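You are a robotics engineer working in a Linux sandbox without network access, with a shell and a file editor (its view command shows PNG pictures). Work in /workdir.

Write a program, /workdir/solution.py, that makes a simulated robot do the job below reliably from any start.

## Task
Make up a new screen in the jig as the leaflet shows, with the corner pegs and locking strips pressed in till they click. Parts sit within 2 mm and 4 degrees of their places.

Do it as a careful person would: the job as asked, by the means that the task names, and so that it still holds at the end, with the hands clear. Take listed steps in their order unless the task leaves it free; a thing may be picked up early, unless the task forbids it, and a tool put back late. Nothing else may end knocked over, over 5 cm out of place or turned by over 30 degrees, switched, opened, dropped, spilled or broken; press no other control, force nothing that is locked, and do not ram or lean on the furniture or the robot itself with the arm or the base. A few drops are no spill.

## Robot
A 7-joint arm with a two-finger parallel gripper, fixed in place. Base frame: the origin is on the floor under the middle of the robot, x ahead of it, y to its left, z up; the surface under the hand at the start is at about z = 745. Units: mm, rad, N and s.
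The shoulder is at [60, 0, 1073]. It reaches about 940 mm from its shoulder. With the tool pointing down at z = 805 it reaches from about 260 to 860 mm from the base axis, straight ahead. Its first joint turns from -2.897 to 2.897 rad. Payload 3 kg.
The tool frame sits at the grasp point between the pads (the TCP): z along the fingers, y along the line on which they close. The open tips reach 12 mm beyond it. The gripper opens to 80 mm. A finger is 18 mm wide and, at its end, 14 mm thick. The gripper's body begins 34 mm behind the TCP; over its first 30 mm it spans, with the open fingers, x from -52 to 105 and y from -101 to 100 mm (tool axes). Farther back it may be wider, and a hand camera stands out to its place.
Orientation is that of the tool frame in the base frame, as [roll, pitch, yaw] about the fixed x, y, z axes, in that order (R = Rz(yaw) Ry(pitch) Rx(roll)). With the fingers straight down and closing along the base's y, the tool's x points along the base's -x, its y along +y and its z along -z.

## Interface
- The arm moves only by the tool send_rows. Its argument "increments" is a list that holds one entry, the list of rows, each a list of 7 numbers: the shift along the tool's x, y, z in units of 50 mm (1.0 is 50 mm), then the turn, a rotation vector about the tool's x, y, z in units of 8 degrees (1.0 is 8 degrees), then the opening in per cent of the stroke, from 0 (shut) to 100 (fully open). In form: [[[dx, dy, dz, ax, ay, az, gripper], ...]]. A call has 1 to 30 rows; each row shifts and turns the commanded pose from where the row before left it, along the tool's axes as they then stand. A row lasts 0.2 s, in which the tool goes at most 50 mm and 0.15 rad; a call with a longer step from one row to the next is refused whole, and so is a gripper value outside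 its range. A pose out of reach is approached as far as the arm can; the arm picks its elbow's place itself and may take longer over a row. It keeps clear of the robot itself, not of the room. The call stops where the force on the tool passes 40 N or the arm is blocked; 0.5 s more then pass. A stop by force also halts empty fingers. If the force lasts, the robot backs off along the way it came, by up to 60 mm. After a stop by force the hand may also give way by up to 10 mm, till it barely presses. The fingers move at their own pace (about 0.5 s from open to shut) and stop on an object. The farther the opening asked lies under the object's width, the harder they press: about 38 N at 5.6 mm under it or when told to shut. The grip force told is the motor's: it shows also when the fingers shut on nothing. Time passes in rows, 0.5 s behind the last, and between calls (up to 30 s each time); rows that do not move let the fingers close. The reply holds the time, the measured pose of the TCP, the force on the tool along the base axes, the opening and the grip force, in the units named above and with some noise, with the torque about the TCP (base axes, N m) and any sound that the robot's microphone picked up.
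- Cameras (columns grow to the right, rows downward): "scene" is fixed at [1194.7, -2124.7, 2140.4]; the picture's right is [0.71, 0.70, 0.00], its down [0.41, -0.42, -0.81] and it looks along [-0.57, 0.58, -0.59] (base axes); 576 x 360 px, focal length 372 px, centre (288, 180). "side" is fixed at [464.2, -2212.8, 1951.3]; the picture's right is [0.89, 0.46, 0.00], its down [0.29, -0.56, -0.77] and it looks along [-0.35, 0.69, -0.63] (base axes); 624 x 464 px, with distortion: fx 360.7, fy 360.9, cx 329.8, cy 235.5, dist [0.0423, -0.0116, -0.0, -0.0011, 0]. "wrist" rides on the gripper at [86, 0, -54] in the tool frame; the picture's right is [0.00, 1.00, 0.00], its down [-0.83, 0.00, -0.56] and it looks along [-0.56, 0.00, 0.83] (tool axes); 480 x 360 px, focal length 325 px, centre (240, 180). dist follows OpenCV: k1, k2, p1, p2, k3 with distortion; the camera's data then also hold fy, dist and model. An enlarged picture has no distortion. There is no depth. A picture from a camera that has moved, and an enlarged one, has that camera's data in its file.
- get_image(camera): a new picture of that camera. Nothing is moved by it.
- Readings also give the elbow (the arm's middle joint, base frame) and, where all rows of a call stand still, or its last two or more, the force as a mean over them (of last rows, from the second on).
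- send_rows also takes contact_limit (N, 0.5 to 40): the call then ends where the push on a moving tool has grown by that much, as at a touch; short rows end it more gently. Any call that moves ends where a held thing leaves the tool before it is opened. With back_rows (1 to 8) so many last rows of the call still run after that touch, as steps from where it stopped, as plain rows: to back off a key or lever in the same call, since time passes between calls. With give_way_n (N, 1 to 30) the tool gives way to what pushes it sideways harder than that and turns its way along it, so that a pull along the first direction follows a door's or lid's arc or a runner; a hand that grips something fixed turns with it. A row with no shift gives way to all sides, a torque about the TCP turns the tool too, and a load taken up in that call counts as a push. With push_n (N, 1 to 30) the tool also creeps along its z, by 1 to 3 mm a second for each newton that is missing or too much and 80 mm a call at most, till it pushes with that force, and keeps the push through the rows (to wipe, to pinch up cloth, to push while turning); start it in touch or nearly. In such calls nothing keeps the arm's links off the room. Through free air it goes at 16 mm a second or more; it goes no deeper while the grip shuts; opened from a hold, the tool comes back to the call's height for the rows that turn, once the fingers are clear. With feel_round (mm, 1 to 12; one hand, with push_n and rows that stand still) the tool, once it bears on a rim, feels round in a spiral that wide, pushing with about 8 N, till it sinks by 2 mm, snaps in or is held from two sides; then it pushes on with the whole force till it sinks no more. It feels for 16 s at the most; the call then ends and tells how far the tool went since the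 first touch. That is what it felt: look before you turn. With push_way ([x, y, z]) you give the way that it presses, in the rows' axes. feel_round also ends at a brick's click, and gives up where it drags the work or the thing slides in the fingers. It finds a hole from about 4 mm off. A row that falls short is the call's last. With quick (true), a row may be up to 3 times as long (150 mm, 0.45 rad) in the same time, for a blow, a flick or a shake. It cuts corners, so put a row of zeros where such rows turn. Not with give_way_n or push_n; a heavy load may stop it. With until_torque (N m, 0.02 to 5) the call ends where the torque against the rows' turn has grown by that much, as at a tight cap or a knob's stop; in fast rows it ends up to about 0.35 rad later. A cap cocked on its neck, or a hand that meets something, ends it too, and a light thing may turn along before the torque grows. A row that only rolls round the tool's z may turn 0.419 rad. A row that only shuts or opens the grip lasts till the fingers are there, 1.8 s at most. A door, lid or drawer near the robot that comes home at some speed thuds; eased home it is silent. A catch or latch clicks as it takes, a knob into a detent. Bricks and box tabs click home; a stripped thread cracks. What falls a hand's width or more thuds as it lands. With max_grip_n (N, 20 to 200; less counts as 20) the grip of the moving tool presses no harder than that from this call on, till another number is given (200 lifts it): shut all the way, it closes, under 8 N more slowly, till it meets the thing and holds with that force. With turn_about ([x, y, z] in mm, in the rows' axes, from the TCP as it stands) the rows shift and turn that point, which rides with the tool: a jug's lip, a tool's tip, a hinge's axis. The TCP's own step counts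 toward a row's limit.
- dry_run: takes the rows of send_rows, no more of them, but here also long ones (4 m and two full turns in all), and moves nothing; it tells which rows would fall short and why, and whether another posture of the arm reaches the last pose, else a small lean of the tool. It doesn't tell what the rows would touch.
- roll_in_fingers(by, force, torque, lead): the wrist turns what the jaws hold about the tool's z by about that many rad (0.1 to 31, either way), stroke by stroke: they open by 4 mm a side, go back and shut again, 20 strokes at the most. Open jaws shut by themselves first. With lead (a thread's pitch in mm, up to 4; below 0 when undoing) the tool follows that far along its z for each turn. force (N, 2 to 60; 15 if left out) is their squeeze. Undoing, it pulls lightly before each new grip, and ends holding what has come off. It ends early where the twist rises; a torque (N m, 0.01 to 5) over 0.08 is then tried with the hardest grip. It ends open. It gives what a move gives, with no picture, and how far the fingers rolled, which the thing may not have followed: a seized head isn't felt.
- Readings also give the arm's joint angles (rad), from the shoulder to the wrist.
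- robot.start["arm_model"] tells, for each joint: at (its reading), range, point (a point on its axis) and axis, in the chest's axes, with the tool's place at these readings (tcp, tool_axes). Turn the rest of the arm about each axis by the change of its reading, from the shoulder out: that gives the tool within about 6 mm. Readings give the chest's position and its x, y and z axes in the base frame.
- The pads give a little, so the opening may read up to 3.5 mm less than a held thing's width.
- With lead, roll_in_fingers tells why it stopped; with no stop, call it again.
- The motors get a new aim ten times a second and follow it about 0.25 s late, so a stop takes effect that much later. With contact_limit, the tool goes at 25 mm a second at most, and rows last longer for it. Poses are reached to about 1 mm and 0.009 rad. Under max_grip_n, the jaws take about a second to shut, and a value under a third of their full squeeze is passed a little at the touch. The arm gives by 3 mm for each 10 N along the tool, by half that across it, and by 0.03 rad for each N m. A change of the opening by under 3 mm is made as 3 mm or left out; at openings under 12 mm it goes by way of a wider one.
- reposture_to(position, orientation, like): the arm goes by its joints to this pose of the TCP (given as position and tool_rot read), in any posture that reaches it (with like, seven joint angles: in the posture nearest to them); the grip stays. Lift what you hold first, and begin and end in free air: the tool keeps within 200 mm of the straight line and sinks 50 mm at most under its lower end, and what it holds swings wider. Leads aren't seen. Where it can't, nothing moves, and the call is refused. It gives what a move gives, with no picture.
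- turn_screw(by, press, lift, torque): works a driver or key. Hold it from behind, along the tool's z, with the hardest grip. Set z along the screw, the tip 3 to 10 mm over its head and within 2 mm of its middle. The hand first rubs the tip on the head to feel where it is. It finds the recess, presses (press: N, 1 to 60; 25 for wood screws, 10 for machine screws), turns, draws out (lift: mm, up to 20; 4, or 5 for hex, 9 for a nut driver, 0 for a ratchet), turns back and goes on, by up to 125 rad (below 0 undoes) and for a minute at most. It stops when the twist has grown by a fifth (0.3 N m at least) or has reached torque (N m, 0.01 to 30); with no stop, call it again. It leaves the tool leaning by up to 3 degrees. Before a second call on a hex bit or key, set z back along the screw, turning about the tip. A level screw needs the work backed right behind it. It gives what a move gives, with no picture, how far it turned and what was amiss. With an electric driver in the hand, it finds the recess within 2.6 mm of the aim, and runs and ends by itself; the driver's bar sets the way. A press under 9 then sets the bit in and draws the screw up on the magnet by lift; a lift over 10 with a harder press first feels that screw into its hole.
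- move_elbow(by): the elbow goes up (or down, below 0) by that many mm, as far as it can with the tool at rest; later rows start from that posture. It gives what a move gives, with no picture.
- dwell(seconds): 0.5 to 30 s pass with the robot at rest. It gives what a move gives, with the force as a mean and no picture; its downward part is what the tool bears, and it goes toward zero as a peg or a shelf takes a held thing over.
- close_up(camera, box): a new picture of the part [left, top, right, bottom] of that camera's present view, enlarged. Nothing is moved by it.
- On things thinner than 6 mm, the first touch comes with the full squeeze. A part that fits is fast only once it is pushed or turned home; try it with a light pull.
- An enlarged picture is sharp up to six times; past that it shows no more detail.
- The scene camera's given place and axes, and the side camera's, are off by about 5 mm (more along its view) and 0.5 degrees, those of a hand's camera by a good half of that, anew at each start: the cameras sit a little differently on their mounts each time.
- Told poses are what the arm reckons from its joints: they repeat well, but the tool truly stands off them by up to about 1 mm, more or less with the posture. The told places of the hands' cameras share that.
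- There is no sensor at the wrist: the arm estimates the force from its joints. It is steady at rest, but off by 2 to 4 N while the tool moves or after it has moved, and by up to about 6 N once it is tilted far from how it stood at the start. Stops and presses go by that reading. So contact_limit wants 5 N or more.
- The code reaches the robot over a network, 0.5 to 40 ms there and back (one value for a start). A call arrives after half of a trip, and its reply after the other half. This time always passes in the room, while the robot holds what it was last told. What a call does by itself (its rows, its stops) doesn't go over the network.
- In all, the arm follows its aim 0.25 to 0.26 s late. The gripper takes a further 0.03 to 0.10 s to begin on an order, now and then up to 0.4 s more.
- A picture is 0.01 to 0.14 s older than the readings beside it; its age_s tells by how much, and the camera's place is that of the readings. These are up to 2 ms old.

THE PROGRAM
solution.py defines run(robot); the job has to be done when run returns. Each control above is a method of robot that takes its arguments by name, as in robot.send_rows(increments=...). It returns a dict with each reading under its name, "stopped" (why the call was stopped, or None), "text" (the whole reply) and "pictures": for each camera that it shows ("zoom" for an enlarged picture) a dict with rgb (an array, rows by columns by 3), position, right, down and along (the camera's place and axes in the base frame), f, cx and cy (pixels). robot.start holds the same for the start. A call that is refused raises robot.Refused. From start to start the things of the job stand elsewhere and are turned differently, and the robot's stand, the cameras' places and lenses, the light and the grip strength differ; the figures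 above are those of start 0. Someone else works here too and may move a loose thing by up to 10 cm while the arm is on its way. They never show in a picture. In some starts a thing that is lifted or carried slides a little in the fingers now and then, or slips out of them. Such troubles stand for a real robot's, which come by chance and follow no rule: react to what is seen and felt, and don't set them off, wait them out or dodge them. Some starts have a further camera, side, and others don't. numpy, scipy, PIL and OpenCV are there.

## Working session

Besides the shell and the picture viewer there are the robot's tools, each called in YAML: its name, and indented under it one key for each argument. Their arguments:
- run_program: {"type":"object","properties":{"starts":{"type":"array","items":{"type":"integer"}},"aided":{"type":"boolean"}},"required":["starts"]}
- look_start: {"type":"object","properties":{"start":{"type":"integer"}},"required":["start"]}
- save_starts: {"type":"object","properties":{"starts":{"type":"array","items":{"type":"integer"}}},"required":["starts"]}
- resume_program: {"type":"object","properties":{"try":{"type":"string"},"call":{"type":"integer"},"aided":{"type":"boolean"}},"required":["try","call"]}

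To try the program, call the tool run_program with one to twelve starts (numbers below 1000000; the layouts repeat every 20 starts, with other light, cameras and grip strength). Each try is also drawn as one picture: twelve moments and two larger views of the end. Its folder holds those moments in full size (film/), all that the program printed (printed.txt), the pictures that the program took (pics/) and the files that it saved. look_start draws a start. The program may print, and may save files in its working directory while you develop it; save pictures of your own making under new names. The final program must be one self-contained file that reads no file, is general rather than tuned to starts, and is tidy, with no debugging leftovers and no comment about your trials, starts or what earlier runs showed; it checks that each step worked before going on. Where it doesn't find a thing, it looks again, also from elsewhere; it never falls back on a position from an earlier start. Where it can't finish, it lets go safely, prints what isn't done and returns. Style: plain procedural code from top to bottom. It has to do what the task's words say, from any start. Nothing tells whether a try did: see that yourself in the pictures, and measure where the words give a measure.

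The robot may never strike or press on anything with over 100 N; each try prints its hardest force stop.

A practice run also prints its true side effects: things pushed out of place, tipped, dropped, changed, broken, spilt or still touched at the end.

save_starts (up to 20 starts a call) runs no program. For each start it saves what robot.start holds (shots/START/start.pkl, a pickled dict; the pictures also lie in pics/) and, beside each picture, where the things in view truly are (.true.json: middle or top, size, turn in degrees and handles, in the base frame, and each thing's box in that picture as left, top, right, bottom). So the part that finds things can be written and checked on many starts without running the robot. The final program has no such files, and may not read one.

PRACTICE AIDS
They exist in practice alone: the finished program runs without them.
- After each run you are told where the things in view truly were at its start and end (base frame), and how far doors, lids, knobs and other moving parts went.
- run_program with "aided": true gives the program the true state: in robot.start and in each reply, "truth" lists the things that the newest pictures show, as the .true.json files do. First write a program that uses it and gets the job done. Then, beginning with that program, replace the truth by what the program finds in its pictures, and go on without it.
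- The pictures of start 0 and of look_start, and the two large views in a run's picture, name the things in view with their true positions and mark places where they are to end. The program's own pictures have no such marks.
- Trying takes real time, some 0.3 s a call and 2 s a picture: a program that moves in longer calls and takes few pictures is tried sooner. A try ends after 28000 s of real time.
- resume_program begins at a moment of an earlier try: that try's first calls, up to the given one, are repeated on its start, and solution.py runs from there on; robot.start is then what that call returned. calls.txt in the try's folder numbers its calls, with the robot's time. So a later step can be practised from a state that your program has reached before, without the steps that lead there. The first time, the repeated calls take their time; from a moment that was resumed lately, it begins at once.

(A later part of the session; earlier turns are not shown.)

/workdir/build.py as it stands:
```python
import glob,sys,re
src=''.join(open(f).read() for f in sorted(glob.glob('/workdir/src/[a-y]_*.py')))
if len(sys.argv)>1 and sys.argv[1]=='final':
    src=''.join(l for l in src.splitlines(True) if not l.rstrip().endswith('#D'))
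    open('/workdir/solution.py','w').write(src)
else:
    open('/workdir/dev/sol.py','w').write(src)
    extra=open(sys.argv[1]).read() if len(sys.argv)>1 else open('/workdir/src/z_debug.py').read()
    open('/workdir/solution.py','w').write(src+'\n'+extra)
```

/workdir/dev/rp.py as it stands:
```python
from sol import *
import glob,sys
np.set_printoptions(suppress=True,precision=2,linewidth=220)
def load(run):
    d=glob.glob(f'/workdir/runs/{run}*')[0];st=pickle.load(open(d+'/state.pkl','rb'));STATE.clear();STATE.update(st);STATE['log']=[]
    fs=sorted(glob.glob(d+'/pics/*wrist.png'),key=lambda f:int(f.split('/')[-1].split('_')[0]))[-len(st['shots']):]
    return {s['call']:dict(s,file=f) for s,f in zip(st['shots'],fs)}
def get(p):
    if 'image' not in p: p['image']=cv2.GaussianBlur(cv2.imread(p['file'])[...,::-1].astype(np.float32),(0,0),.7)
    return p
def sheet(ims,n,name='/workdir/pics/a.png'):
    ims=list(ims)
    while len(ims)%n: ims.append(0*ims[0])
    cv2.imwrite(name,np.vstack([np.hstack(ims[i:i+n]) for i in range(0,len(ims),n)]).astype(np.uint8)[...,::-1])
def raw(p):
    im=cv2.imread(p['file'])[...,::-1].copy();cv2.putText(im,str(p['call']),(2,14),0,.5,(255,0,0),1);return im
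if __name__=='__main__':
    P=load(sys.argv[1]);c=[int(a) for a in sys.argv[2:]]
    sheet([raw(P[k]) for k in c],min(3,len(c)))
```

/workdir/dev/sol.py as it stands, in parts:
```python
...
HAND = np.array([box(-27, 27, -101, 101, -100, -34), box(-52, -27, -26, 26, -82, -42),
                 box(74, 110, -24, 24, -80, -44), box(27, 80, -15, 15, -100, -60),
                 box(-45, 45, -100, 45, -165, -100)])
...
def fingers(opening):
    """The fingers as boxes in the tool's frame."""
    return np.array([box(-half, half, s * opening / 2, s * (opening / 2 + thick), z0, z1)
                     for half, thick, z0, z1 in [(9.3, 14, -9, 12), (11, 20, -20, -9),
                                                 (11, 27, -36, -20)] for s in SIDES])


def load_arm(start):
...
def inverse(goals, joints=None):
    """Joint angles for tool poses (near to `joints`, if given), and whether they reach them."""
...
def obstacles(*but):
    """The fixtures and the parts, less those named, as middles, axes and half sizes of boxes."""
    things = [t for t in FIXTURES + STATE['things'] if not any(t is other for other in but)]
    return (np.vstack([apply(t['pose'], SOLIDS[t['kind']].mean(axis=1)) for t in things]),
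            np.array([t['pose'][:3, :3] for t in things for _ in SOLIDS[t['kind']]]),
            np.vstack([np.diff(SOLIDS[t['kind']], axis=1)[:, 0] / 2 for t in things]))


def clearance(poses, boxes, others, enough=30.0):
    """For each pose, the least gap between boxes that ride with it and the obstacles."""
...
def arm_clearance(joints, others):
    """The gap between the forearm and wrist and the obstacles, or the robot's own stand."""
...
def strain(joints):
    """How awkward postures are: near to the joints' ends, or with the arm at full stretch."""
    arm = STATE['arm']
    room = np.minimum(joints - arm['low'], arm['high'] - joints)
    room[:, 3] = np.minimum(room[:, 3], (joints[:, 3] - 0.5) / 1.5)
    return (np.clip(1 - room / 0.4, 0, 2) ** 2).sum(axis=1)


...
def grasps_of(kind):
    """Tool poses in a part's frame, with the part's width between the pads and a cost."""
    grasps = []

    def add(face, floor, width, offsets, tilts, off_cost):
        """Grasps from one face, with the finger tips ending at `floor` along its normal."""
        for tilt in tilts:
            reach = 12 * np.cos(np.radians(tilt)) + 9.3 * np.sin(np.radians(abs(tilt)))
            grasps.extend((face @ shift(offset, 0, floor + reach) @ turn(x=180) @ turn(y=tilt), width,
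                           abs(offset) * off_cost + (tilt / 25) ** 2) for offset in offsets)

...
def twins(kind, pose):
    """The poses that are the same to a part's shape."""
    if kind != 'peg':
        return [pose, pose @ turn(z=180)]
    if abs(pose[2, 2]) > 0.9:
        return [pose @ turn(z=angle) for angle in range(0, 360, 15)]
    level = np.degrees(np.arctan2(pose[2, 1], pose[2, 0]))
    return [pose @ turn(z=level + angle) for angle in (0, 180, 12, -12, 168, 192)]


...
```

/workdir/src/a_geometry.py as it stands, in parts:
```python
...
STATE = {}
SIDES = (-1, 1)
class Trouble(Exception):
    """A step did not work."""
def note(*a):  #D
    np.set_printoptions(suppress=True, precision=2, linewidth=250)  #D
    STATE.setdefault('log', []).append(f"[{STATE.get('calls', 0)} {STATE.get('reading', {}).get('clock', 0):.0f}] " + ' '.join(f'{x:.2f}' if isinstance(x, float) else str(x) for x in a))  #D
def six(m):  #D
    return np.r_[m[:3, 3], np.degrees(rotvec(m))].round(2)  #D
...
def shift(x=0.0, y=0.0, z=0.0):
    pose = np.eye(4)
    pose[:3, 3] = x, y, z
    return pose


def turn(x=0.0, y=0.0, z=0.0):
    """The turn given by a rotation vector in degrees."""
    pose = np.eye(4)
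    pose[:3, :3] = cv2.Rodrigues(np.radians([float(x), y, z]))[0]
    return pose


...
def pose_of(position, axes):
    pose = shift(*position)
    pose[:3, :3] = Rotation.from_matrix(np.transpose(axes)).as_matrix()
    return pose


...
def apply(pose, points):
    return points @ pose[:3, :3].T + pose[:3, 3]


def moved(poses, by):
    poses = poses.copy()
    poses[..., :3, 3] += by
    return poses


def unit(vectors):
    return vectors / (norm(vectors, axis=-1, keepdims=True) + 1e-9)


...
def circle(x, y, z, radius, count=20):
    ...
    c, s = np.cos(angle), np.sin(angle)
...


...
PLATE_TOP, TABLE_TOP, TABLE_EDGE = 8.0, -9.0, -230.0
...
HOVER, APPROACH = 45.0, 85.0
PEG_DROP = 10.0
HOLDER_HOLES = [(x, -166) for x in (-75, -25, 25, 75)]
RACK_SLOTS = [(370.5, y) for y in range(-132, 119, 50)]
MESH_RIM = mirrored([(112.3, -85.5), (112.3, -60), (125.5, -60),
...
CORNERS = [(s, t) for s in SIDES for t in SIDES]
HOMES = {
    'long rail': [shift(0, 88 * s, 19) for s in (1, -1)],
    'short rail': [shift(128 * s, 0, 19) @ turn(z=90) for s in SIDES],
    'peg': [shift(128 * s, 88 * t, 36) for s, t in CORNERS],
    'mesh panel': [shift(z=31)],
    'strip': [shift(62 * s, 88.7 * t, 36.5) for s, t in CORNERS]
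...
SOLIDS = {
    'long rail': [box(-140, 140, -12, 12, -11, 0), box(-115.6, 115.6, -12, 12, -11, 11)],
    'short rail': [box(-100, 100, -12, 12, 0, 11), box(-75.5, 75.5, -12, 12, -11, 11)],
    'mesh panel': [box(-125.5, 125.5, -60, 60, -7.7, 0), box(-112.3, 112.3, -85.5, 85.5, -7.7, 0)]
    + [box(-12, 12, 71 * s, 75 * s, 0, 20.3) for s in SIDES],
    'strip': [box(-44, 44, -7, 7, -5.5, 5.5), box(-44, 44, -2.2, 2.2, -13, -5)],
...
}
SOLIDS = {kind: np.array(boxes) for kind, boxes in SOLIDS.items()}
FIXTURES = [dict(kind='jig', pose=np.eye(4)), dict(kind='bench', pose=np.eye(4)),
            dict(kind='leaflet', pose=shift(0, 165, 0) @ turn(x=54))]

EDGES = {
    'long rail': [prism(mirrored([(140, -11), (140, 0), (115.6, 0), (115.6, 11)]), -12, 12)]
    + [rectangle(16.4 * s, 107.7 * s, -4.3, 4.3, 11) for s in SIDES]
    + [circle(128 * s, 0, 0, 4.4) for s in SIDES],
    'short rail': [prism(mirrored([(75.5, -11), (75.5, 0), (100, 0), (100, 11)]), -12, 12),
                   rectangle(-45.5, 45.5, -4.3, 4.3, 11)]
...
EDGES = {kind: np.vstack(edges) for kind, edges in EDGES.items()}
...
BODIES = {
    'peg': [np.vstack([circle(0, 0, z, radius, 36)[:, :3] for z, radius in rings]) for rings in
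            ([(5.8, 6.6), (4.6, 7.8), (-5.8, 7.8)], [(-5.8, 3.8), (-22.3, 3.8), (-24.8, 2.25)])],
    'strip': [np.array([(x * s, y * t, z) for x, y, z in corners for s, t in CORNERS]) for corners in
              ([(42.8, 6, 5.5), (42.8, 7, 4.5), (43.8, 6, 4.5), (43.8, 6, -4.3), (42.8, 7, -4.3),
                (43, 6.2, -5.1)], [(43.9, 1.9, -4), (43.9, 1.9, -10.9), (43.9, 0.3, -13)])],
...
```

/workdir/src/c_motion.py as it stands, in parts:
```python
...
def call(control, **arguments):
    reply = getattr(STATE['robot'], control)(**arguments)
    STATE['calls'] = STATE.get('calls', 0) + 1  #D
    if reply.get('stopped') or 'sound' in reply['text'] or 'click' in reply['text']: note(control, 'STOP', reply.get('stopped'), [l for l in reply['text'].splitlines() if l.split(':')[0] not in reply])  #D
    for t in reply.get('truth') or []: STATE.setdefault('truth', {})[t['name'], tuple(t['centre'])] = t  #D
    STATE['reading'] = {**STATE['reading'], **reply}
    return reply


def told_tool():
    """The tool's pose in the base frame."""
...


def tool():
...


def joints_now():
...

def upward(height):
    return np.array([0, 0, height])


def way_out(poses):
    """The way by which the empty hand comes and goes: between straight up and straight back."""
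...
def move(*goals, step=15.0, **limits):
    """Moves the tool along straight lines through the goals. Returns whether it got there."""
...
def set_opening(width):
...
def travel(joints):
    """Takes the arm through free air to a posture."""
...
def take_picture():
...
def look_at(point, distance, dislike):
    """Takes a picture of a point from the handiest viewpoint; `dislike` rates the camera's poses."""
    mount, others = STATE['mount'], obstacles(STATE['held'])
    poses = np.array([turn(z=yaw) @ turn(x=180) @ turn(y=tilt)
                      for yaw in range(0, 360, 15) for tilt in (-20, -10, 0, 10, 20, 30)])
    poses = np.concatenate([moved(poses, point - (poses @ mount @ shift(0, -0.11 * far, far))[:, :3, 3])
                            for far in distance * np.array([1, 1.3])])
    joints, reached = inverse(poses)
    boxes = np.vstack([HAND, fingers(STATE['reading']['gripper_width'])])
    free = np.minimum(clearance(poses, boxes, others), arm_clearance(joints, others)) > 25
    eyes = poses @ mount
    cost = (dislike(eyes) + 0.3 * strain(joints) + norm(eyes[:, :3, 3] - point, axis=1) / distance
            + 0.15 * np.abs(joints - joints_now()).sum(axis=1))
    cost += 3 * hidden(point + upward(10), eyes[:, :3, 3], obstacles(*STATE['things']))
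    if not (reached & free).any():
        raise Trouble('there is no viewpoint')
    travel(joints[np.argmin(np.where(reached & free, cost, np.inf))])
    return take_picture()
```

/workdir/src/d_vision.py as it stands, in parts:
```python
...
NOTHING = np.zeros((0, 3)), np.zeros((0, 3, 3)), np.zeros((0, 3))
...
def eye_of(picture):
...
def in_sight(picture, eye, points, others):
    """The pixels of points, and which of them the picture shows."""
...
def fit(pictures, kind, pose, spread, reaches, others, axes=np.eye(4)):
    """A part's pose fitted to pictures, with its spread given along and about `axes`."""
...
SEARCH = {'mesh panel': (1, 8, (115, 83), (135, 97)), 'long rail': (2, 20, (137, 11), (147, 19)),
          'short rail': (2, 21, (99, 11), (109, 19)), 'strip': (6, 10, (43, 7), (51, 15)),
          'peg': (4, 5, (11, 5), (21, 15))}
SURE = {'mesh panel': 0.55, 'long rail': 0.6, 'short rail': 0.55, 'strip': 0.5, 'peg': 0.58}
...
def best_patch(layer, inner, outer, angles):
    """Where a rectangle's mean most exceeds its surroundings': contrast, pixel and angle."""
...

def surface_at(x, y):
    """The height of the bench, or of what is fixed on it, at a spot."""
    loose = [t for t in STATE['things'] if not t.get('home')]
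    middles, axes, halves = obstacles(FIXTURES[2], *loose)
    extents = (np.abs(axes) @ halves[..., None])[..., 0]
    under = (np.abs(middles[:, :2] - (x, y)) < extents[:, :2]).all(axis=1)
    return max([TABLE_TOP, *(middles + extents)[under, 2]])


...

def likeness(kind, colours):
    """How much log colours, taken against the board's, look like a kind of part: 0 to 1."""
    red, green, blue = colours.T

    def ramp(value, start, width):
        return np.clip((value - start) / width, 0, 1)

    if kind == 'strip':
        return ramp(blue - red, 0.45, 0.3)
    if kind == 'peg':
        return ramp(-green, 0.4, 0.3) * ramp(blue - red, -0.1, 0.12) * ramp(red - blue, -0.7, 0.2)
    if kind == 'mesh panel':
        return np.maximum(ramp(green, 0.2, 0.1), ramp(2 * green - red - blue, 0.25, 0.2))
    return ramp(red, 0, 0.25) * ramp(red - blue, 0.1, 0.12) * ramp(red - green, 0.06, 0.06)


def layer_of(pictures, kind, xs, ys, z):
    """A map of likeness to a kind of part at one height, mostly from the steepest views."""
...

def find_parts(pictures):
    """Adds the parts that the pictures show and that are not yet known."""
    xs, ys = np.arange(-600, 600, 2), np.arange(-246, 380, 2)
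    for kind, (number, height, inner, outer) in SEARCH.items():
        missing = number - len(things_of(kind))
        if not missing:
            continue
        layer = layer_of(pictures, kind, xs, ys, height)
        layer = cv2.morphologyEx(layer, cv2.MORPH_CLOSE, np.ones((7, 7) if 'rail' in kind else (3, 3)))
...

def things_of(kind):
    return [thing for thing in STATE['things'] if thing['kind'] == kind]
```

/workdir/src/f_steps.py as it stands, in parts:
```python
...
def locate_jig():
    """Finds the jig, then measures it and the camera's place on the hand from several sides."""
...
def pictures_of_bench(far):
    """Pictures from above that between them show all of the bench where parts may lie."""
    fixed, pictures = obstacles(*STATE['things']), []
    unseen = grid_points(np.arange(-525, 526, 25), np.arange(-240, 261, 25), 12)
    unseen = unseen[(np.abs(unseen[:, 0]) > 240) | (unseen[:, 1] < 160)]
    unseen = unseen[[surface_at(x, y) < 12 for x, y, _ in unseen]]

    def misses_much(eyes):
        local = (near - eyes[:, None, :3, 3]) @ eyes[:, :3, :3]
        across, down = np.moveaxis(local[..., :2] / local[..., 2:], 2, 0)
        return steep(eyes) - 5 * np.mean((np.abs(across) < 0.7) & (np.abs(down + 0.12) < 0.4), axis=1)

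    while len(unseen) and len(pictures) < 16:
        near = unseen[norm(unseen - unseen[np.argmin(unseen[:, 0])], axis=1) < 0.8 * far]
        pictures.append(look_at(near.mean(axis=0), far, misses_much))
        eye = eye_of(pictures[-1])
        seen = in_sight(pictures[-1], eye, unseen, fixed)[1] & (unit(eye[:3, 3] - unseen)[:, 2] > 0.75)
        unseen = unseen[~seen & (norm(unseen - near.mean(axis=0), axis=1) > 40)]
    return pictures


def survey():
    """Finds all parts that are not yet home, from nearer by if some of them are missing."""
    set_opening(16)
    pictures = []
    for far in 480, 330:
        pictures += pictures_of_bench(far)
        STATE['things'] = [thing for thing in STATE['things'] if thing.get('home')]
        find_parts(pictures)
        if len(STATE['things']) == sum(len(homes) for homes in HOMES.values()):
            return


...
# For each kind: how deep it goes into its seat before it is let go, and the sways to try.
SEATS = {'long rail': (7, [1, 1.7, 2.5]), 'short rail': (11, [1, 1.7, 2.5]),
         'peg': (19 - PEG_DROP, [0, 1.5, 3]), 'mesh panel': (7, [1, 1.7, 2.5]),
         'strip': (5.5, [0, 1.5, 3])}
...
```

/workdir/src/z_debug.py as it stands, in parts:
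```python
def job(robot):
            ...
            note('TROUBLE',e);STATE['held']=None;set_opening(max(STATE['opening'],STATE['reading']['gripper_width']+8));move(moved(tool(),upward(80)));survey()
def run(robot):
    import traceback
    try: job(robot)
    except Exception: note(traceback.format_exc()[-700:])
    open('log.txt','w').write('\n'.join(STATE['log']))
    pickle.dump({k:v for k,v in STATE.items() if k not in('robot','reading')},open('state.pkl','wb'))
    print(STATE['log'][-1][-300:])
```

View /workdir/pics/a.png

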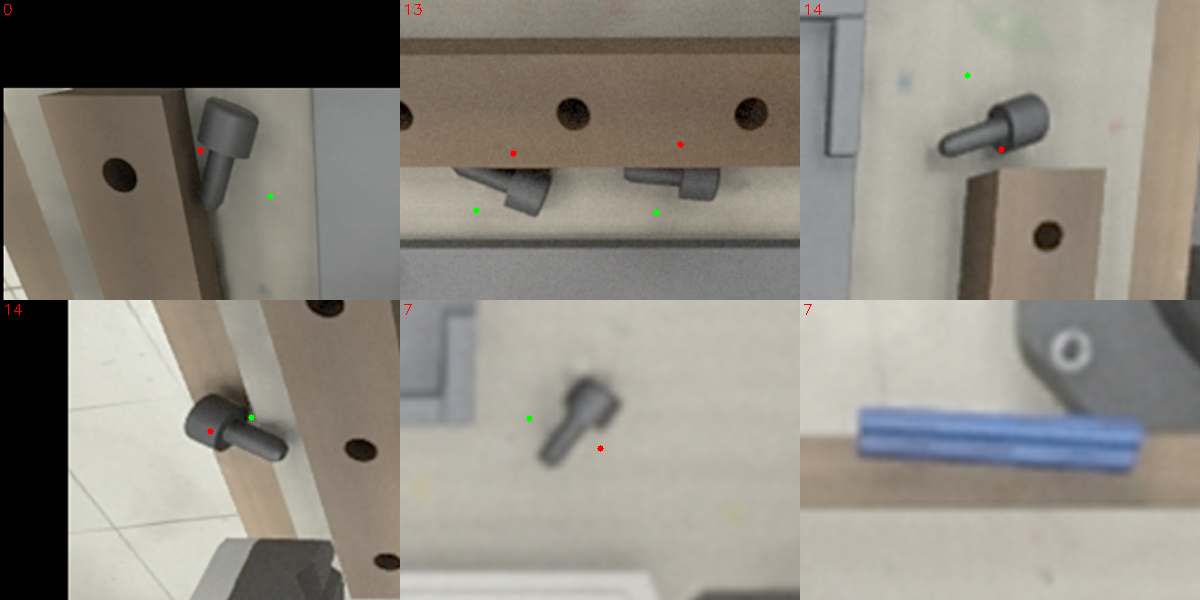

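```bash
cd /workdir
cp -r src /tmp/src_013
python3 - <<'E'
import re
def sub(f,a,b):
    s=open(f).read();assert s.count(a)==1,(f,a,s.count(a));open(f,'w').write(s.replace(a,b))
g='src/a_geometry.py'
sub(g,"PEG_DROP = 10.0\n","")
sub(g,"RACK_SLOTS = [(370.5, y) for y in range(-132, 119, 50)]","RACK_SLOTS = [shift(370.5, y, 15.5) for y in range(-132, 119, 50)]")
sub(g,'''SOLIDS = {kind: np.array(boxes) for kind, boxes in SOLIDS.items()}
''','''SOLIDS = {kind: np.array(boxes) for kind, boxes in SOLIDS.items()}
VERTICES = {kind: np.array([(x, y, z) for b in boxes for x in b[:, 0] for y in b[:, 1] for z in b[:, 2]])
            for kind, boxes in SOLIDS.items()}
''')
sub(g,'''def moved(poses, by):
    poses = poses.copy()
    poses[..., :3, 3] += by
    return poses
''','''def moved(poses, by):
    offsets = np.zeros((*np.shape(by)[:-1], 4, 4))
    offsets[..., :3, 3] = by
    return poses + offsets


def upward(height):
    return np.array([0, 0, height])
''')
c='src/c_motion.py'
sub(c,'''def upward(height):
    return np.array([0, 0, height])


''','')
sub(c,'''    reply = getattr(STATE['robot'], control)(**arguments)
''','''    try:
        reply = getattr(STATE['robot'], control)(**arguments)
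    except STATE['robot'].Refused as refusal:
        raise Trouble(f'{control} was refused: {refusal}') from None
    STATE['snaps'] += any(line.startswith('heard') and 'snap' in line
                          for line in reply['text'].splitlines())
''')
sub(c,"""    if reply.get('stopped') or 'sound' in reply['text'] or 'click' in reply['text']: note(control, 'STOP', reply.get('stopped'), [l for l in reply['text'].splitlines() if l.split(':')[0] not in reply])  #D
""","""    if reply.get('stopped') or 'heard' in reply['text']: note(control, 'STOP', (reply.get('stopped') or '')[:90], [l for l in reply['text'].splitlines() if l.startswith('heard')])  #D
""")
sub(c,"for far in distance * np.array([1, 1.3])])","for far in distance * np.array([1, 1.3, 1.7])])")
v='src/d_vision.py'
s=open(v).read()
a=s.index('def surface_at');b=s.index('def likeness')
s=s[:a]+'''def surface_at(points):
    """The height of the bench, or of what is fixed or home on it, under points."""
    loose = [t for t in STATE['things'] if not t.get('home')]
    middles, axes, halves = obstacles(FIXTURES[2], *loose)
    extents = (np.abs(axes) @ halves[..., None])[..., 0]
    under = (np.abs(middles[:, :2] - np.array(points)[:, None, :2]) < extents[:, :2]).all(axis=2)
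    return np.where(under, (middles + extents)[:, 2], TABLE_TOP).max(axis=1)


def resting_poses(kind, x, y, yaw):
    """The ways in which a part that is seen at a spot may rest there."""
    floor = surface_at(np.add((x, y), 4 * np.array(CORNERS))).max()
    spot = shift(x, y, floor) @ turn(z=yaw)
    if kind == 'mesh panel':
        return [spot @ shift(z=7.7)]
    if kind == 'strip':
        in_slot = any((np.abs(inv(slot) @ spot)[1, [0, 3]] < (0.2, 6)).all()
                      and norm((slot - spot)[:2, 3]) < 30 for slot in RACK_SLOTS + HOMES[kind])
        return ([spot @ shift(z=5.5) @ turn(x=0 if in_slot and floor > PLATE_TOP else 180)]
                + [spot @ shift(z=7) @ turn(x=roll) @ shift(z=3.5) for roll in (-90, 90)])
    if kind == 'peg':
        return ([spot @ turn(z=angle) @ shift(z=8) @ turn(y=88) @ shift(z=4)
                 for angle in range(0, 360, 30)] + [spot @ shift(z=6) @ turn(x=180)]
                + [spot @ shift(z=height) for height in (6, 13) if floor > 20])
    return [spot @ shift(along, 0, 11) @ turn(x=roll)
            for along in (0, -14, 14) for roll in (0, 90, -90, 180)]


def settled(kind, pose):
    """A measured pose, set level on the surface under it if it is nearly so."""
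    points, level = BODIES[kind][0] if kind in BODIES else VERTICES[kind], pose.copy()
    if kind != 'peg':
        k = np.argmax(np.abs(pose[2, :3]))
        lean = np.degrees(np.cross(pose[:3, k], upward(np.sign(pose[2, k]))))
        level[:3, :3] = (turn(*lean) @ pose)[:3, :3]
    gap = (apply(level, points)[:, 2] - surface_at(apply(level, points))).min()
    level = moved(level, upward(-gap))
    return level if np.abs(apply(level, points) - apply(pose, points)).max() < 3 else pose


def identify(pictures, kind, guesses, others):
    """The pose of a part that the pictures bear out best, and how well they do."""
    spread = [5, 5, 4] + {'peg': [10, 10, 15], 'strip': [2, 2, 8]}.get(kind, [1, 1, 3])

    def better(poses, reaches):
        return sorted((fit(pictures, kind, pose, spread, reaches, others) for pose in poses),
                      key=lambda found: 0.08 * ('rail' in kind and found[0][2, 2] < 0.7) - found[1])

    rough = better(guesses, (8, 6, 4, 2))
    return better([pose for pose, _ in rough[:3]], (4, 3, 2, 1.2, 0.9))[0]


'''+s[b:]
a=s.index('def find_parts');b=s.index('def things_of')
s=s[:a]+'''def nearest_views(pictures, point):
    showing = [p for p in pictures if in_sight(p, eye_of(p), point[None], NOTHING)[1][0]]
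    return sorted(showing or pictures, key=lambda p: norm(eye_of(p)[:3, 3] - point))[:3]


def find_parts(pictures, kind):
    """Adds the parts of a kind that the pictures show and that are not yet known.

    If too few are sure, doubtful ones make up the number; they get a close look later."""
    number, height, inner, outer = SEARCH[kind]
    xs, ys, doubtful = np.arange(-600, 600, 2), np.arange(-246, 380, 2), []
    layer = layer_of(pictures, kind, xs, ys, height)
    layer = cv2.morphologyEx(layer, cv2.MORPH_CLOSE, np.ones((7, 7) if 'rail' in kind else (3, 3)))

    def rub_out(thing):
        pixels = (apply(thing['pose'], VERTICES[thing['kind']])[:, :2] - (xs[0], ys[0])) / 2
        hull = cv2.convexHull(pixels.round().astype(np.int32))
        cv2.fillConvexPoly(layer, hull, 0)
        cv2.polylines(layer, [hull], True, 0, 3)

    for thing in STATE['things']:
        if thing['kind'] == kind or not thing.get('home'):
            rub_out(thing)
    if 'layers' in STATE: STATE['layers'].append(layer.copy())  #D
    for _ in range(number - len(things_of(kind)) + 5):
        contrast, column, row, yaw = best_patch(layer, inner, outer,
                                                range(0, 180, 20 if kind == 'peg' else 3))
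        if contrast < 0.15 or len(things_of(kind)) == number:
            break
        spot = np.array([xs[0] + 2 * column, ys[0] + 2 * row, height])
        pose, score = identify(nearest_views(pictures, spot), kind,
                               resting_poses(kind, *spot[:2], yaw), obstacles())
        note('candidate', kind, spot[:2].round(), yaw, contrast, six(pose), score)  #D
        if score > SURE[kind]:
            STATE['things'].append(dict(kind=kind, pose=pose, setbacks=0))
            rub_out(STATE['things'][-1])
        elif score > 0.3:
            doubtful.append((score, dict(kind=kind, pose=pose, setbacks=1)))
        cv2.circle(layer, (round(column), round(row)), inner[1], 0, -1)
    for _, thing in sorted(doubtful, key=lambda entry: -entry[0]):
        known = [t for t in STATE['things'] + STATE['phantoms'] if t['kind'] == kind]
        if (len(things_of(kind)) < number
                and all(norm((t['pose'] - thing['pose'])[:2, 3]) > 18 for t in known)):
            STATE['things'].append(thing)


'''+s[b:]
open(v,'w').write(s)
E
cat > src/e_plan.py <<'E'
# ---------------------------------------------------------------- choosing grasps and stop-overs

# For each kind: how far above its home it is let go, how far outward of it, and by how much
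# it is in its seat by then.
SEATS = {'long rail': (0, 0.5, 7), 'short rail': (0, 0.3, 11), 'peg': (10, 0, 9),
         'mesh panel': (0, 0, 7), 'strip': (2, 0, 5.5)}


def goals_for(kind):
    """The free places for a kind of part, going by where the parts under them have come to lie."""
    above, outward, _ = SEATS[kind]
    under = [t['pose'][:3, 3] for t in STATE['things'] if t.get('home') and t['kind'] != kind]
    offset, goals = np.mean(under or [np.zeros(3)], axis=0) * [1, 1, 0], []
    holes = [apply(t['pose'], np.array([88 * s, 0, 0])) for t in things_of('short rail') for s in SIDES]
    for home in HOMES[kind]:
        goal = moved(home, offset + upward(above) + outward * unit(home[:3, 3] * [1, 1, 0]))
        if kind == 'peg':
            goal[:2, 3] = min(holes, key=lambda hole: norm(hole - home[:3, 3]))[:2]
        if not any(t.get('home') and norm((t['pose'] - home)[:2, 3]) < 10 for t in things_of(kind)):
            goals.append(goal)
    return goals


def is_seated(thing, goal):
    """Whether a part stands at a goal, square, and with no corner caught on anything."""
    kind, pose = thing['kind'], thing['pose']
    points = VERTICES[kind][:8] if kind in ('peg', 'strip') else VERTICES[kind]
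    too_high = (apply(pose, points) - apply(goal, points))[:, 2].max()
    askew = 0 if kind == 'peg' else abs((inv(goal) @ pose)[1, 0]) * points[:, 0].max()
    if norm((pose - goal)[:3, 3]) < 15: note('seat?', (pose - goal)[:3, 3], too_high, askew)  #D
    return pose[2, 2] > 0.97 and too_high < 3.3 and askew < 2.5 and norm((pose - goal)[:2, 3]) < 2.8


def grasps_of(kind):
    """Tool poses in a part's frame, with the part's width between the pads and a cost."""
    grasps = []

    def add(face, floor, width, offsets, tilts, off_cost, extra=0):
        """Grasps from one face, with the finger tips ending at `floor` along its normal."""
        for tilt in tilts:
            reach = 12 * np.cos(np.radians(tilt)) + 9.3 * np.sin(np.radians(abs(tilt)))
            grasps.extend((face @ shift(offset, 0, floor + reach) @ turn(x=180) @ turn(y=tilt), width,
                           abs(offset) * off_cost + (tilt / 25) ** 2 + extra) for offset in offsets)

    if kind == 'mesh panel':
        for side in SIDES:
            add(shift(y=73 * side), 3, 4, [0], (-20, -10, 0, 10, 20), 0)
    elif kind == 'strip':
        offsets, tilts = (-34, -26, -16, -8, 0, 8, 16, 26, 34), (-20, -10, 0, 10, 20, 30)
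        add(np.eye(4), -3.7, 14, offsets, tilts, 0.03)
        add(turn(x=180), -4, 14, offsets, tilts, 0.01)
        for side in SIDES:
            add(shift(z=-3.75) @ turn(x=90 * side), -5.6, 18.5, offsets, tilts, 0.01)
    elif kind == 'peg':
        for face in turn(y=90), turn(y=-90):
            add(face, -6.6, 16, (-6, -3, 0, 3, 6), (-35, -28, -21, -14, -7, 0, 10, 20, 35), 0.15)
            add(face, -4.5, 16, (-3, 0, 3), (-28, -21, -14, -7, 0, 10, 20, 35), 0.15)
            for skew in 0, -12, 12:
                add(shift(z=-9.5) @ face @ turn(z=90 + skew), -6.6, 31, (-5, -2.5, 0, 2.5, 5),
                    (-15, 0, 15), 0.2, abs(skew) / 4)
        add(np.eye(4), -4, 16, [0], (-20, -10, 0, 10, 20), 0)
        add(turn(x=180), -4.5, 16, [0], (-28, -21, -10, 0, 10, 20, 28), 0)
    else:
        end = 105 if kind == 'long rail' else 90
        add(np.eye(4), -7.5, 24, range(-end, end + 1, 15), (-20, -10, 0, 10, 20, 30), 0.06)
    return tuple(np.array(column) for column in zip(*grasps))


def twins(kind, pose):
    """The poses that are the same to a part's shape."""
    if kind != 'peg':
        return [pose, pose @ turn(z=180)]
    if abs(pose[2, 2]) > 0.9:
        return [pose @ turn(z=angle) for angle in range(0, 360, 15)]
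    level = np.degrees(np.arctan2(pose[2, 1], pose[2, 0]))
    return [pose @ turn(z=level + angle) for angle in (0, 180, 12, -12, 168, 192)]


def spread_for(width):
    return np.maximum(width + 7, 16)


def rate_poses(poses, openings, others):
    """For tool poses: a cost, which is infinite where the hand cannot come and go, and a posture."""
    cost, joints = np.full(len(poses), np.inf), np.zeros((len(poses), 7))
    left = np.nonzero((poses[:, 2, 2] < 0.03) & (np.abs(poses[:, 2, 1]) < 0.3))[0]

    def hand_gap(poses, finger_lift):
        gaps = clearance(poses, HAND, others, 9) - 3
        for opening in np.unique(openings[left]):
            k = openings[left] == opening
            gaps[k] = np.minimum(gaps[k], clearance(moved(poses[k], upward(finger_lift)),
                                                    fingers(opening), others, 6))
        return gaps

    for lift, back in (0, 0), (12, 0), (35, 0), (0, 15), (0, 45), (0, 80):
        left = left[hand_gap(moved(poses[left], upward(lift) + back * way_out(poses[left])), 0) > 0.7]
    if len(left):
        poses = poses[left]
        joints[left], good = inverse(poses)
        gaps = arm_clearance(joints[left], others)
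        good &= gaps > 5
        for above in moved(poses, upward(HOVER)), moved(poses, APPROACH * way_out(poses)):
            good[good] = inverse(above[good], joints[left][good])[1] if good.any() else []
        cost[left] = (3 * np.abs(poses[:, 2, 1]) + (6 - hand_gap(poses, 4)) ** 2 / 8
                      + strain(joints[left]) + 2 * np.clip(1 - gaps / 25, 0, 1))
        cost[left[~good]] = np.inf
    return cost, joints


def ways_to_hold(thing, places, grasps):
    """For each place and grasp: the least cost, and the part's pose and the posture for it."""
    tools, widths, _ = grasps
    alike = [twins(thing['kind'], place) for place in places]
    parts, starts = np.concatenate(alike), np.cumsum([0, *map(len, alike)])
    cost, joints = rate_poses((parts[:, None] @ tools).reshape(-1, 4, 4),
                              np.tile(spread_for(widths), len(parts)), obstacles(thing))
    cost, joints = cost.reshape(len(parts), -1), joints.reshape(len(parts), -1, 7)
    best = np.array([a + cost[a:b].argmin(axis=0) for a, b in zip(starts, starts[1:])])
    return cost[best, np.arange(len(tools))], parts[best], joints[best, np.arange(len(tools))]


def free_places(thing, rest):
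    """Places near a part where it can be put down in the pose `rest`, with room all round."""
    others, places, taken = obstacles(thing), [], []
    spots = [(x, y) for x in range(-400, 401, 40) for y in range(-160, 130, 40)]
    spots.sort(key=lambda spot: norm(spot) + norm(spot - thing['pose'][:2, 3]) / 2)
    roomy = SOLIDS[thing['kind']] + np.outer(SIDES, 14 * (np.abs(rest[2, :3]) < 0.7))
    for x, y in spots:
        floor = PLATE_TOP if abs(x) < 152 and abs(y) < 112 else 0
        poses = np.array([shift(x, y, floor) @ turn(z=yaw) @ rest for yaw in range(0, 360, 30)])
        free = clearance(moved(poses, upward(3 + 14 * (thing['kind'] == 'peg' and rest[2, 2] < -0.3))),
                         roomy, others) > 2
        if free.any() and len(taken) < 14 and all(norm(np.subtract((x, y), t)) > 70 for t in taken):
            taken.append((x, y))
            places += list(poses[free])
    return places


def stop_overs(thing):
    """Places where a part can be put down to be taken in another way."""
    kind = thing['kind']
    places = free_places(thing, {'strip': shift(z=44) @ turn(y=90), 'peg': shift(z=8) @ turn(y=90),
                                 'mesh panel': shift(z=7.7)}.get(kind, shift(z=11)))
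    if kind == 'peg':
        holes = np.array([shift(x, y, 28 + SEATS[kind][0]) for x, y in HOLDER_HOLES])
        places += list(holes[clearance(holes, SOLIDS[kind][:1], obstacles(thing)) > 4])
    return places


def best_way(thing, goals, others, grasps):
    """The first move of the best way to a goal, perhaps by way of other places."""
    table, parts, joints = ways_to_hold(thing, [thing['pose'], *goals, *others], grasps)
    table += grasps[2] / 2 + 2
    table[1:1 + len(goals)] += grasps[2] * ('rail' in thing['kind'])
    to_go = np.full(len(table), np.inf)
    to_go[1:1 + len(goals)] = 0
    for _ in range(3):
        onward = (table[1:] + to_go[1:, None]).min(axis=0)
        to_go = np.minimum(to_go, (table + onward).min(axis=1))
    total = table[0] + table[1:] + to_go[1:, None]
    place, grasp = np.unravel_index(np.argmin(total), total.shape)
    return dict(cost=total.min(), grasp=grasps[0][grasp], width=grasps[1][grasp],
                start=parts[0, grasp], pick_joints=joints[0, grasp],
                goal=parts[place + 1, grasp], place_joints=joints[place + 1, grasp])


def plan_carry(thing, goals):
    """How best to take a part towards one of the goals; the cost is infinite if there is no way."""
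    grasps = grasps_of(thing['kind'])
    if thing['kind'] == 'peg' and thing['pose'][2, 2] < -0.9:
        goals = free_places(thing, shift(z=11) @ turn(y=125))  # let go like this, it topples
        return best_way(thing, goals, [], grasps)
    ends = np.isfinite(ways_to_hold(thing, [thing['pose'], *goals], grasps)[0])
    way = best_way(thing, goals, [], grasps)
    if way['cost'] > 8 and ends[0].any():
        way = best_way(thing, goals, stop_overs(thing), [a[ends.any(axis=0)] for a in grasps])
        if np.isinf(way['cost']):
            way = best_way(thing, goals, stop_overs(thing), grasps)
    return way


def plan_drag(thing):
    """How best to drag a part, with the shut finger tips on top of it, to where it can be taken."""
    kind, pose, others = thing['kind'], thing['pose'], obstacles(thing)
    shifts = np.array([turn(z=angle)[:3, 0] * far
                       for far in (25, 50, 80, 120) for angle in range(0, 360, 20)])
    slim = SOLIDS[kind] - np.outer(SIDES, [1.5] * 3)
    for share in np.linspace(0.1, 1.1, 11):
        shifts = shifts[clearance(moved(pose, share * shifts + upward(1)), slim, others) > 0]
    for aside in CORNERS:
        ends = pose[:2, 3] + shifts[:, :2] + 12 * np.array(aside)
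        shifts = shifts[surface_at(ends) >= surface_at([pose[:3, 3]])]
    if not len(shifts):
        return dict(cost=np.inf)
    grasps = grasps_of(kind)
    gain = (ways_to_hold(thing, moved(pose, shifts), grasps)[0] + grasps[2]).min(axis=1)

    points = BODIES[kind][0] if kind in BODIES else VERTICES[kind][:16]
    top = upward(apply(pose, points)[:, 2].max() - pose[2, 3])
    reach = 0 if kind == 'peg' else min(points[:, 0].max() - 12, 70)
    touches = [(moved(turn(z=yaw) @ turn(x=180) @ turn(y=tilt) @ shift(9 * np.sign(-tilt), 0, -12),
                      pose[:3, 3] + top + along * reach * pose[:3, 0]), 2 * abs(along) + abs(tilt) / 30)
               for along in (0, -0.5, 0.5, -1, 1) for yaw in range(0, 360, 15)
               for tilt in range(-45, 46, 15)]
    tools, cost = (np.array(column) for column in zip(*touches))
    effort, joints = rate_poses(tools, np.zeros(len(tools)), others)
    best = np.argsort(cost + effort)[:24]
    ends = moved(tools[best, None], shifts).reshape(-1, 4, 4)
    total = (rate_poses(ends, np.zeros(len(ends)), others)[0].reshape(len(best), -1)
             + (cost + effort)[best, None] + gain + norm(shifts, axis=1) / 60)
    touch, k = np.unravel_index(np.argmin(total), total.shape)
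    return dict(cost=total.min(), tool=tools[best[touch]], joints=joints[best[touch]], by=shifts[k])


E
python3 - <<'E'
s=open('/workdir/src/f_steps.py').read()
a=s.index('def survey()')
s=s[:a].replace("unseen = unseen[[surface_at(x, y) < 12 for x, y, _ in unseen]]","unseen[:, 2] = surface_at(unseen).clip(0) + 12")+'''def forget(thing):
    STATE['things'] = [other for other in STATE['things'] if other is not thing]


def survey(far):
    """Looks over the whole bench: drops the loose parts that are gone and adds those it finds."""
    set_opening(16)
    pictures = pictures_of_bench(far)
    for thing in STATE['things']:
        kind, views = thing['kind'], nearest_views(pictures, thing['pose'][:3, 3])
        if not thing.get('home'):
            pose, score = identify(views, kind, [thing['pose']], obstacles(thing))
            if score < SURE[kind] - 0.05 or norm((pose - thing['pose'])[:3, 3]) > 5:
                note('gone', kind, six(thing['pose']), six(pose), score)  #D
                forget(thing)
    for kind in SEARCH:
        if len(things_of(kind)) < len(HOMES[kind]):
            find_parts(pictures, kind)
    note('SURVEY', far, len(pictures), [len(things_of(kind)) for kind in HOMES])  #D
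    STATE.setdefault('surveys', []).append(([p['call'] for p in pictures], [dict(t) for t in STATE['things']]))  #D


def inspect(thing):
    """Measures a part from two sides at close range."""
    kind, pose = thing['kind'], thing['pose']
    far = 170 if kind in ('peg', 'strip') else 270
    first = look_at(pose[:3, 3], far, steep)
    lengthwise = pose[:3, 2 if kind == 'peg' else 0]

    def slanted(eyes):
        apart = np.degrees(np.arccos(np.clip(eyes[:, :3, 2] @ eye_of(first)[:3, 2], -1, 1)))
        return np.abs(apart - 42) / 6 + 3 * np.abs(np.abs(eyes[:, :3, 2] @ lengthwise) - 0.5)

    pictures = [first, look_at(pose[:3, 3], far, slanted)]
    yaw = np.degrees(np.arctan2(lengthwise[1], lengthwise[0]))
    guesses = [pose] + resting_poses(kind, *pose[:2, 3], yaw)
    found, score = identify(pictures, kind, guesses, obstacles(thing))
    note('inspect', kind, six(pose), '->', six(found), score, 'settled', six(inv(found) @ settled(kind, found))[:3])  #D
    STATE.setdefault('looks', []).append((kind, pose, found, [p['call'] for p in pictures], [dict(t) for t in STATE['things'] if t is not thing]))  #D
    if score < SURE[kind]:
        forget(thing)
        STATE['phantoms'].append(thing)
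        raise Trouble(f'the {kind} is not where it was')
    thing['pose'] = settled(kind, found)


# ---------------------------------------------------------------- handling

def is_holding():
    return STATE['held'] is not None and STATE['reading']['gripper_width'] > 1.5


def let_go():
    """Opens the fingers a little and backs away."""
    if STATE['opening'] == 0:
        set_opening(spread_for(STATE['reading']['gripper_width'] + 1))
    STATE['held'] = None
    move(moved(tool(), APPROACH * way_out(tool())), step=10)


def look_in_hand():
    """Measures how the held part lies in the fingers. Returns whether it could be made out."""
    thing, hand, picture = STATE['held'], tool(), take_picture()
    kind, others = thing['kind'], obstacles(thing)

    def refit(slide, pitch_spread):
        return fit([picture], kind, hand @ slide @ inv(STATE['grasp']), [2, .1, 1, .2, pitch_spread, .2],
                   (5, 3, 2, 1.2, 0.8, 0.6), others, hand)

    pose, score = refit(np.eye(4), 0.01)
    first = six(inv(hand) @ pose @ STATE['grasp']), score  #D
    slid = [refit(np.eye(4), 4)]
    if max(score, slid[0][1]) < 0.7:
        slid += [refit(shift(x, 0, z) @ turn(y=pitch), 4)
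                 for x in (-7, 0, 7) for z in (-5, 0, 7) for pitch in (-15, 0, 15)]
    pose, score = max([(pose, score + 0.12), *slid], key=lambda found: found[1])
    note('in hand', *first, *(['SLID', six(inv(hand) @ pose @ STATE['grasp']), score] if score != first[1] + .12 else []), STATE['reading']['gripper_width'])  #D
    STATE.setdefault('hands', []).append((kind, hand @ inv(STATE['grasp']), pose, picture['call']))  #D
    if score > 0.55:
        STATE['grasp'] = inv(pose) @ hand
    return score > 0.55


def pick(thing, way):
    """Takes a part as planned and lifts it."""
    kind, pose = thing['kind'], way['start'] @ way['grasp']
    set_opening(spread_for(way['width']))
    travel(inverse(moved(pose, APPROACH * way_out(pose))[None], way['pick_joints'])[0][0])
    if not move(pose, contact_limit=10):
        raise Trouble(f'the hand met something on its way to the {kind}')
    set_opening(0)
    note('gripped', six(inv(pose) @ tool())[:3], STATE['reading']['gripper_width'])  #D
    if not -3.6 < STATE['reading']['gripper_width'] - way['width'] < 2:
        raise Trouble(f'the {kind} is not in the fingers')
    STATE.update(held=thing, grasp=way['grasp'])
    if not move(moved(pose, upward(HOVER)), step=10):
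        raise Trouble(f'the {kind} did not come up')


def hover(goal, joints):
    travel(inverse(moved(goal @ STATE['grasp'], upward(HOVER))[None], joints)[0][0])


def lower(goal, depth, sway):
    """Lowers the held part by `depth` into its seat, swaying it lightly over the seat's rim.

    Returns by how much it stays too high."""
    grasp = STATE['grasp']
    if move(moved(goal, upward(depth + 2)) @ grasp, contact_limit=10):
        if sway:
            path = [moved(goal @ turn(z=0.25 * sway * np.sin(0.4 * k)),
                          [sway * np.sin(0.9 * k), sway * np.sin(0.62 * k), depth + 1.2 - 0.085 * k])
                    for k in range(56)]
            move(*[pose @ grasp for pose in path], moved(goal, upward(depth - 3.5)) @ grasp)
        move(moved(goal, upward(-1)) @ grasp, step=2, contact_limit=8)
    if not is_holding():
        raise Trouble('the part slipped out of the fingers')
    STATE['held']['pose'] = tool() @ inv(grasp)
    note('down', sway, (STATE['held']['pose'] - goal)[:3, 3], STATE['reading']['contact_force'])  #D
    return (STATE['held']['pose'] - goal)[2, 3]


def carry(thing, way):
    """Takes a part to where it was planned to go, or back to where it was if that fails."""
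    kind, goal = thing['kind'], way['goal']
    depth, sways = SEATS[kind][2], (1, 1.7, 2.5) if kind in EDGES else (0, 1.5, 3)
    if goal[2, 2] < 0.9 or goal[2, 3] < 15:
        depth, sways = 5, (0, 0)
    pick(thing, way)
    try:
        for sway in sways:
            hover(goal, way['place_joints'])
            if not look_in_hand() and thing['setbacks'] < 2:
                break
            if lower(goal, depth, sway) < min(2.5, depth / 2):
                let_go()
                return
            move(moved(tool(), upward(HOVER - 10)), step=10)
        raise Trouble(f'the {kind} could not be put down')
    except Trouble:
        if is_holding():
            hover(way['start'], way['pick_joints'])
            lower(way['start'], 8, 0)
        raise


def drag(thing, way):
    """Drags a part over the bench with the shut finger tips."""
    pose = way['tool']
    set_opening(0)
    travel(inverse(moved(pose, APPROACH * way_out(pose))[None], way['joints'])[0][0])
    if not move(moved(pose, upward(6)), contact_limit=10):
        raise Trouble(f"the hand met something on its way to the {thing['kind']}")
    move(moved(pose, upward(-6)), step=1, contact_limit=6)
    pressed = moved(tool(), upward(-3))
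    note('touch', (tool() - pose)[:3, 3], STATE['reading']['contact_force'], joints_now())  #D
    move(pressed)
    move(moved(pressed, way['by']), step=5, contact_limit=15)
    note('dragged', (tool() - pose)[:3, 3], STATE['reading']['contact_force'])  #D
    thing['pose'] = moved(thing['pose'], (tool() - pressed)[:3, 3] * [1, 1, 0])
    move(moved(tool(), upward(HOVER)), step=10)


def press(thing):
    """Presses on a peg or strip with the shut finger tips, ever harder, till it is heard to snap."""
    kind, others = thing['kind'], obstacles(thing)
    top = thing['pose'][:3, 3] + upward(SOLIDS[kind][0, 1, 2] + 12)
    poses = np.array([shift(*top) @ turn(z=yaw) @ turn(x=180) for yaw in range(0, 360, 15)])
    cost, joints = rate_poses(poses, np.zeros(len(poses)), others)
    if np.isinf(cost.min()):
        raise Trouble(f'the hand cannot get at the {kind}')
    k = np.argmin(cost + 0.3 * np.abs(joints - joints_now()).sum(axis=1))
    set_opening(0)
    travel(inverse(moved(poses[k], upward(30))[None], joints[k])[0][0])
    if not move(moved(poses[k], upward(4)), contact_limit=10):
        raise Trouble(f'the hand met something on its way to the {kind}')
    for depth in range(2, 34, 2):
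        snapped = STATE['snaps'] > 0
        if not move(moved(poses[k], upward(-depth)), step=1) or snapped:
            break
    note('pressed', depth, tool()[:3, 3] - top, tool()[2, 3] - top[2] + thing['pose'][2, 3], STATE['reading']['contact_force'], STATE['snaps'])  #D
    thing['pose'] = moved(thing['pose'], upward(min(0, tool()[2, 3] - top[2])))
    move(moved(poses[k], upward(40)))
    if not STATE['snaps']:
        thing['jammed'] = True
        raise Trouble(f'the {kind} did not snap')


# ---------------------------------------------------------------- the job

def advance(thing):
    """Takes a part one step nearer to being home."""
    kind = thing['kind']
    inspect(thing)
    goals = goals_for(kind)
    if any(is_seated(thing, goal) for goal in goals) and not thing.pop('jammed', False):
        if kind in ('peg', 'strip'):
            press(thing)
        thing['home'], STATE['snaps'] = True, 0
        note('HOME', kind, six(thing['pose']))  #D
        return
    loose = obstacles(thing, *FIXTURES[1:], *(t for t in STATE['things'] if t.get('home')))
    slim = SOLIDS[kind] - np.outer(SIDES, [1.5] * 3)
    goals = [goal for goal in goals if clearance(goal[None], slim, loose)[0] > 0] or goals
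    way = plan_carry(thing, goals)
    if np.isfinite(way['cost']):
        note('PLAN', kind, way['cost'], six(way['grasp']), '->', six(way['goal']))  #D
        carry(thing, way)
    else:
        way = plan_drag(thing)
        if np.isinf(way['cost']):
            raise Trouble(f'there is no way to get hold of the {kind}')
        note('DRAG', kind, way['cost'], six(way['tool']), way['by'])  #D
        drag(thing, way)


def recover():
    """Sets down what the fingers still hold, and gets the hand clear."""
    if is_holding():
        move(moved(tool(), upward(-tool()[2, 3])), step=5, contact_limit=8)
        STATE['held']['pose'] = tool() @ inv(STATE['grasp'])
    if tool()[2, 3] < 120:
        let_go()
    STATE['held'] = None


def left_to_do():
    """The kinds of part, in the leaflet's order, with how many of them are not yet home."""
    counts = {kind: len(homes) - sum(t.get('home', False) for t in things_of(kind))
              for kind, homes in HOMES.items()}
    return {kind: count for kind, count in counts.items() if count}


def assemble():
    """Brings the parts home kind by kind, and looks over the bench again after any trouble."""
    troubles, steps, must_look = 0, 0, True
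    while left_to_do() and troubles < 10 and steps < 25:
        kind, thing = next(iter(left_to_do())), {}
        try:
            if must_look:
                survey((480, 480, 330, 400, 280)[troubles % 5])
            waiting = [t for t in things_of(kind) if not t.get('home')]
            if not waiting:
                raise Trouble(f'a {kind} is missing')
            thing = min(waiting, key=lambda t: norm((t['pose'] - tool())[:3, 3]) + 1000 * t['setbacks'])
            advance(thing)
            thing['setbacks'], steps, must_look = 0, steps + 1, False
            if thing.get('home'):
                troubles, steps = 0, 0
        except Trouble as trouble:
            note('TROUBLE', trouble)  #D
            print(f'Trouble: {trouble}.')
            thing['setbacks'] = thing.get('setbacks', 0) + 1
            troubles, must_look = troubles + 1, True
            recover()


def run(robot):
    camera = robot.start['pictures']['wrist']
    STATE.update(robot=robot, reading=robot.start, jig=np.eye(4), things=[], phantoms=[],
                 held=None, opening=80.0, snaps=0)
    STATE['mount'] = inv(told_tool()) @ pose_of(camera['position'],
                                                [camera[k] for k in ('right', 'down', 'along')])
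    STATE['aim'] = tool()
    load_arm(robot.start)
    try:
        locate_jig()
        assemble()
        look_at(np.zeros(3), 400, steep)
    except Trouble as trouble:
        print(f'Stopped: {trouble}.')
    missing = ', '.join(f'{count} x {kind}' for kind, count in left_to_do().items())
    print(f'Not done, these are not in place: {missing}.' if missing else 'The screen is made up.')
'''
open('/workdir/src/f_steps.py','w').write(s)
open('/workdir/src/z_debug.py','w').write('''job=run
def run(robot):
    import traceback
    t0=time.time()
    try: job(robot)
    except Exception: note(traceback.format_exc()[-700:]);print(STATE['log'][-1][-300:])
    note('END',round(time.time()-t0),'s real')
    open('log.txt','w').write('\\n'.join(STATE['log']))
    pickle.dump({k:v for k,v in STATE.items() if k not in('robot','reading')},open('state.pkl','wb'))
''')
E
python3 build.py; cd dev; cat > t11.py <<'E'
from rp import *
P=load('013');STATE['phantoms']=[]
for kind,pose,found,calls,things in STATE['looks']:
    if kind=='peg' and abs(found[0,3]-5)<3:
        th=dict(kind=kind,pose=settled(kind,found));STATE['things']=things+[th]
        for t in things: t['home']=bool(t.get('home'))
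        t0=time.time();w=plan_carry(th,goals_for(kind));print(six(th['pose']),w['cost'],six(w['grasp']),six(w['goal']),time.time()-t0)
        t0=time.time();w=plan_drag(th);print(w['cost'],w.get('by'),time.time()-t0)
E
python3 t11.py
```

```text
[   4.59 -192.09    7.98 -124.77   13.06  119.91] 13.443794123039527 [  7.4   -4.89 -10.54 -65.87 -62.42  50.54] [ 200.   -120.      8.     69.28  -69.28   69.28] 5.662532806396484
3.231717558187432 [-120.    0.    0.] 0.7719883918762207
[   5.67 -192.32    7.9  -124.58   15.46  122.06] 13.397450525383851 [ -7.4    4.89 -10.54  53.72  86.45  70.  ] [200.    40.     8.   -46.72  80.93  46.72] 4.344447612762451
3.669383602047616 [-120.    0.    0.] 0.792966365814209
[   5.17 -192.55    7.94 -124.43   13.04  120.73] 14.047941167021305 [  7.4   -4.89 -10.54 -65.87 -62.42  50.54] [ 200.   -120.      8.     69.28  -69.28   69.28] 2.9868595600128174
3.6891210163474364 [-120.    0.    0.] 0.7695159912109375
[   5.55 -192.49    7.95 -123.78   10.92  119.47] 14.032496366170108 [  7.4   -4.89 -10.54 -65.87 -62.42  50.54] [ 200.   -120.      8.     69.28  -69.28   69.28] 2.6234779357910156
3.695960640201479 [-120.    0.    0.] 0.801483154296875
```

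```bash
cd /workdir; sed -i 's/shift(9 \* np.sign(-tilt), 0, -12)/shift(9 * np.sign(tilt), 0, -12)/' src/e_plan.py
python3 - <<'E'
f='/workdir/src/f_steps.py';s=open(f).read()
a="""        raise Trouble(f'the {kind} did not come up')
"""
assert a in s
open(f,'w').write(s.replace(a,a+"    STATE['snaps'] = 0\n"))
E
python3 build.py
```

```text
(no output)
```

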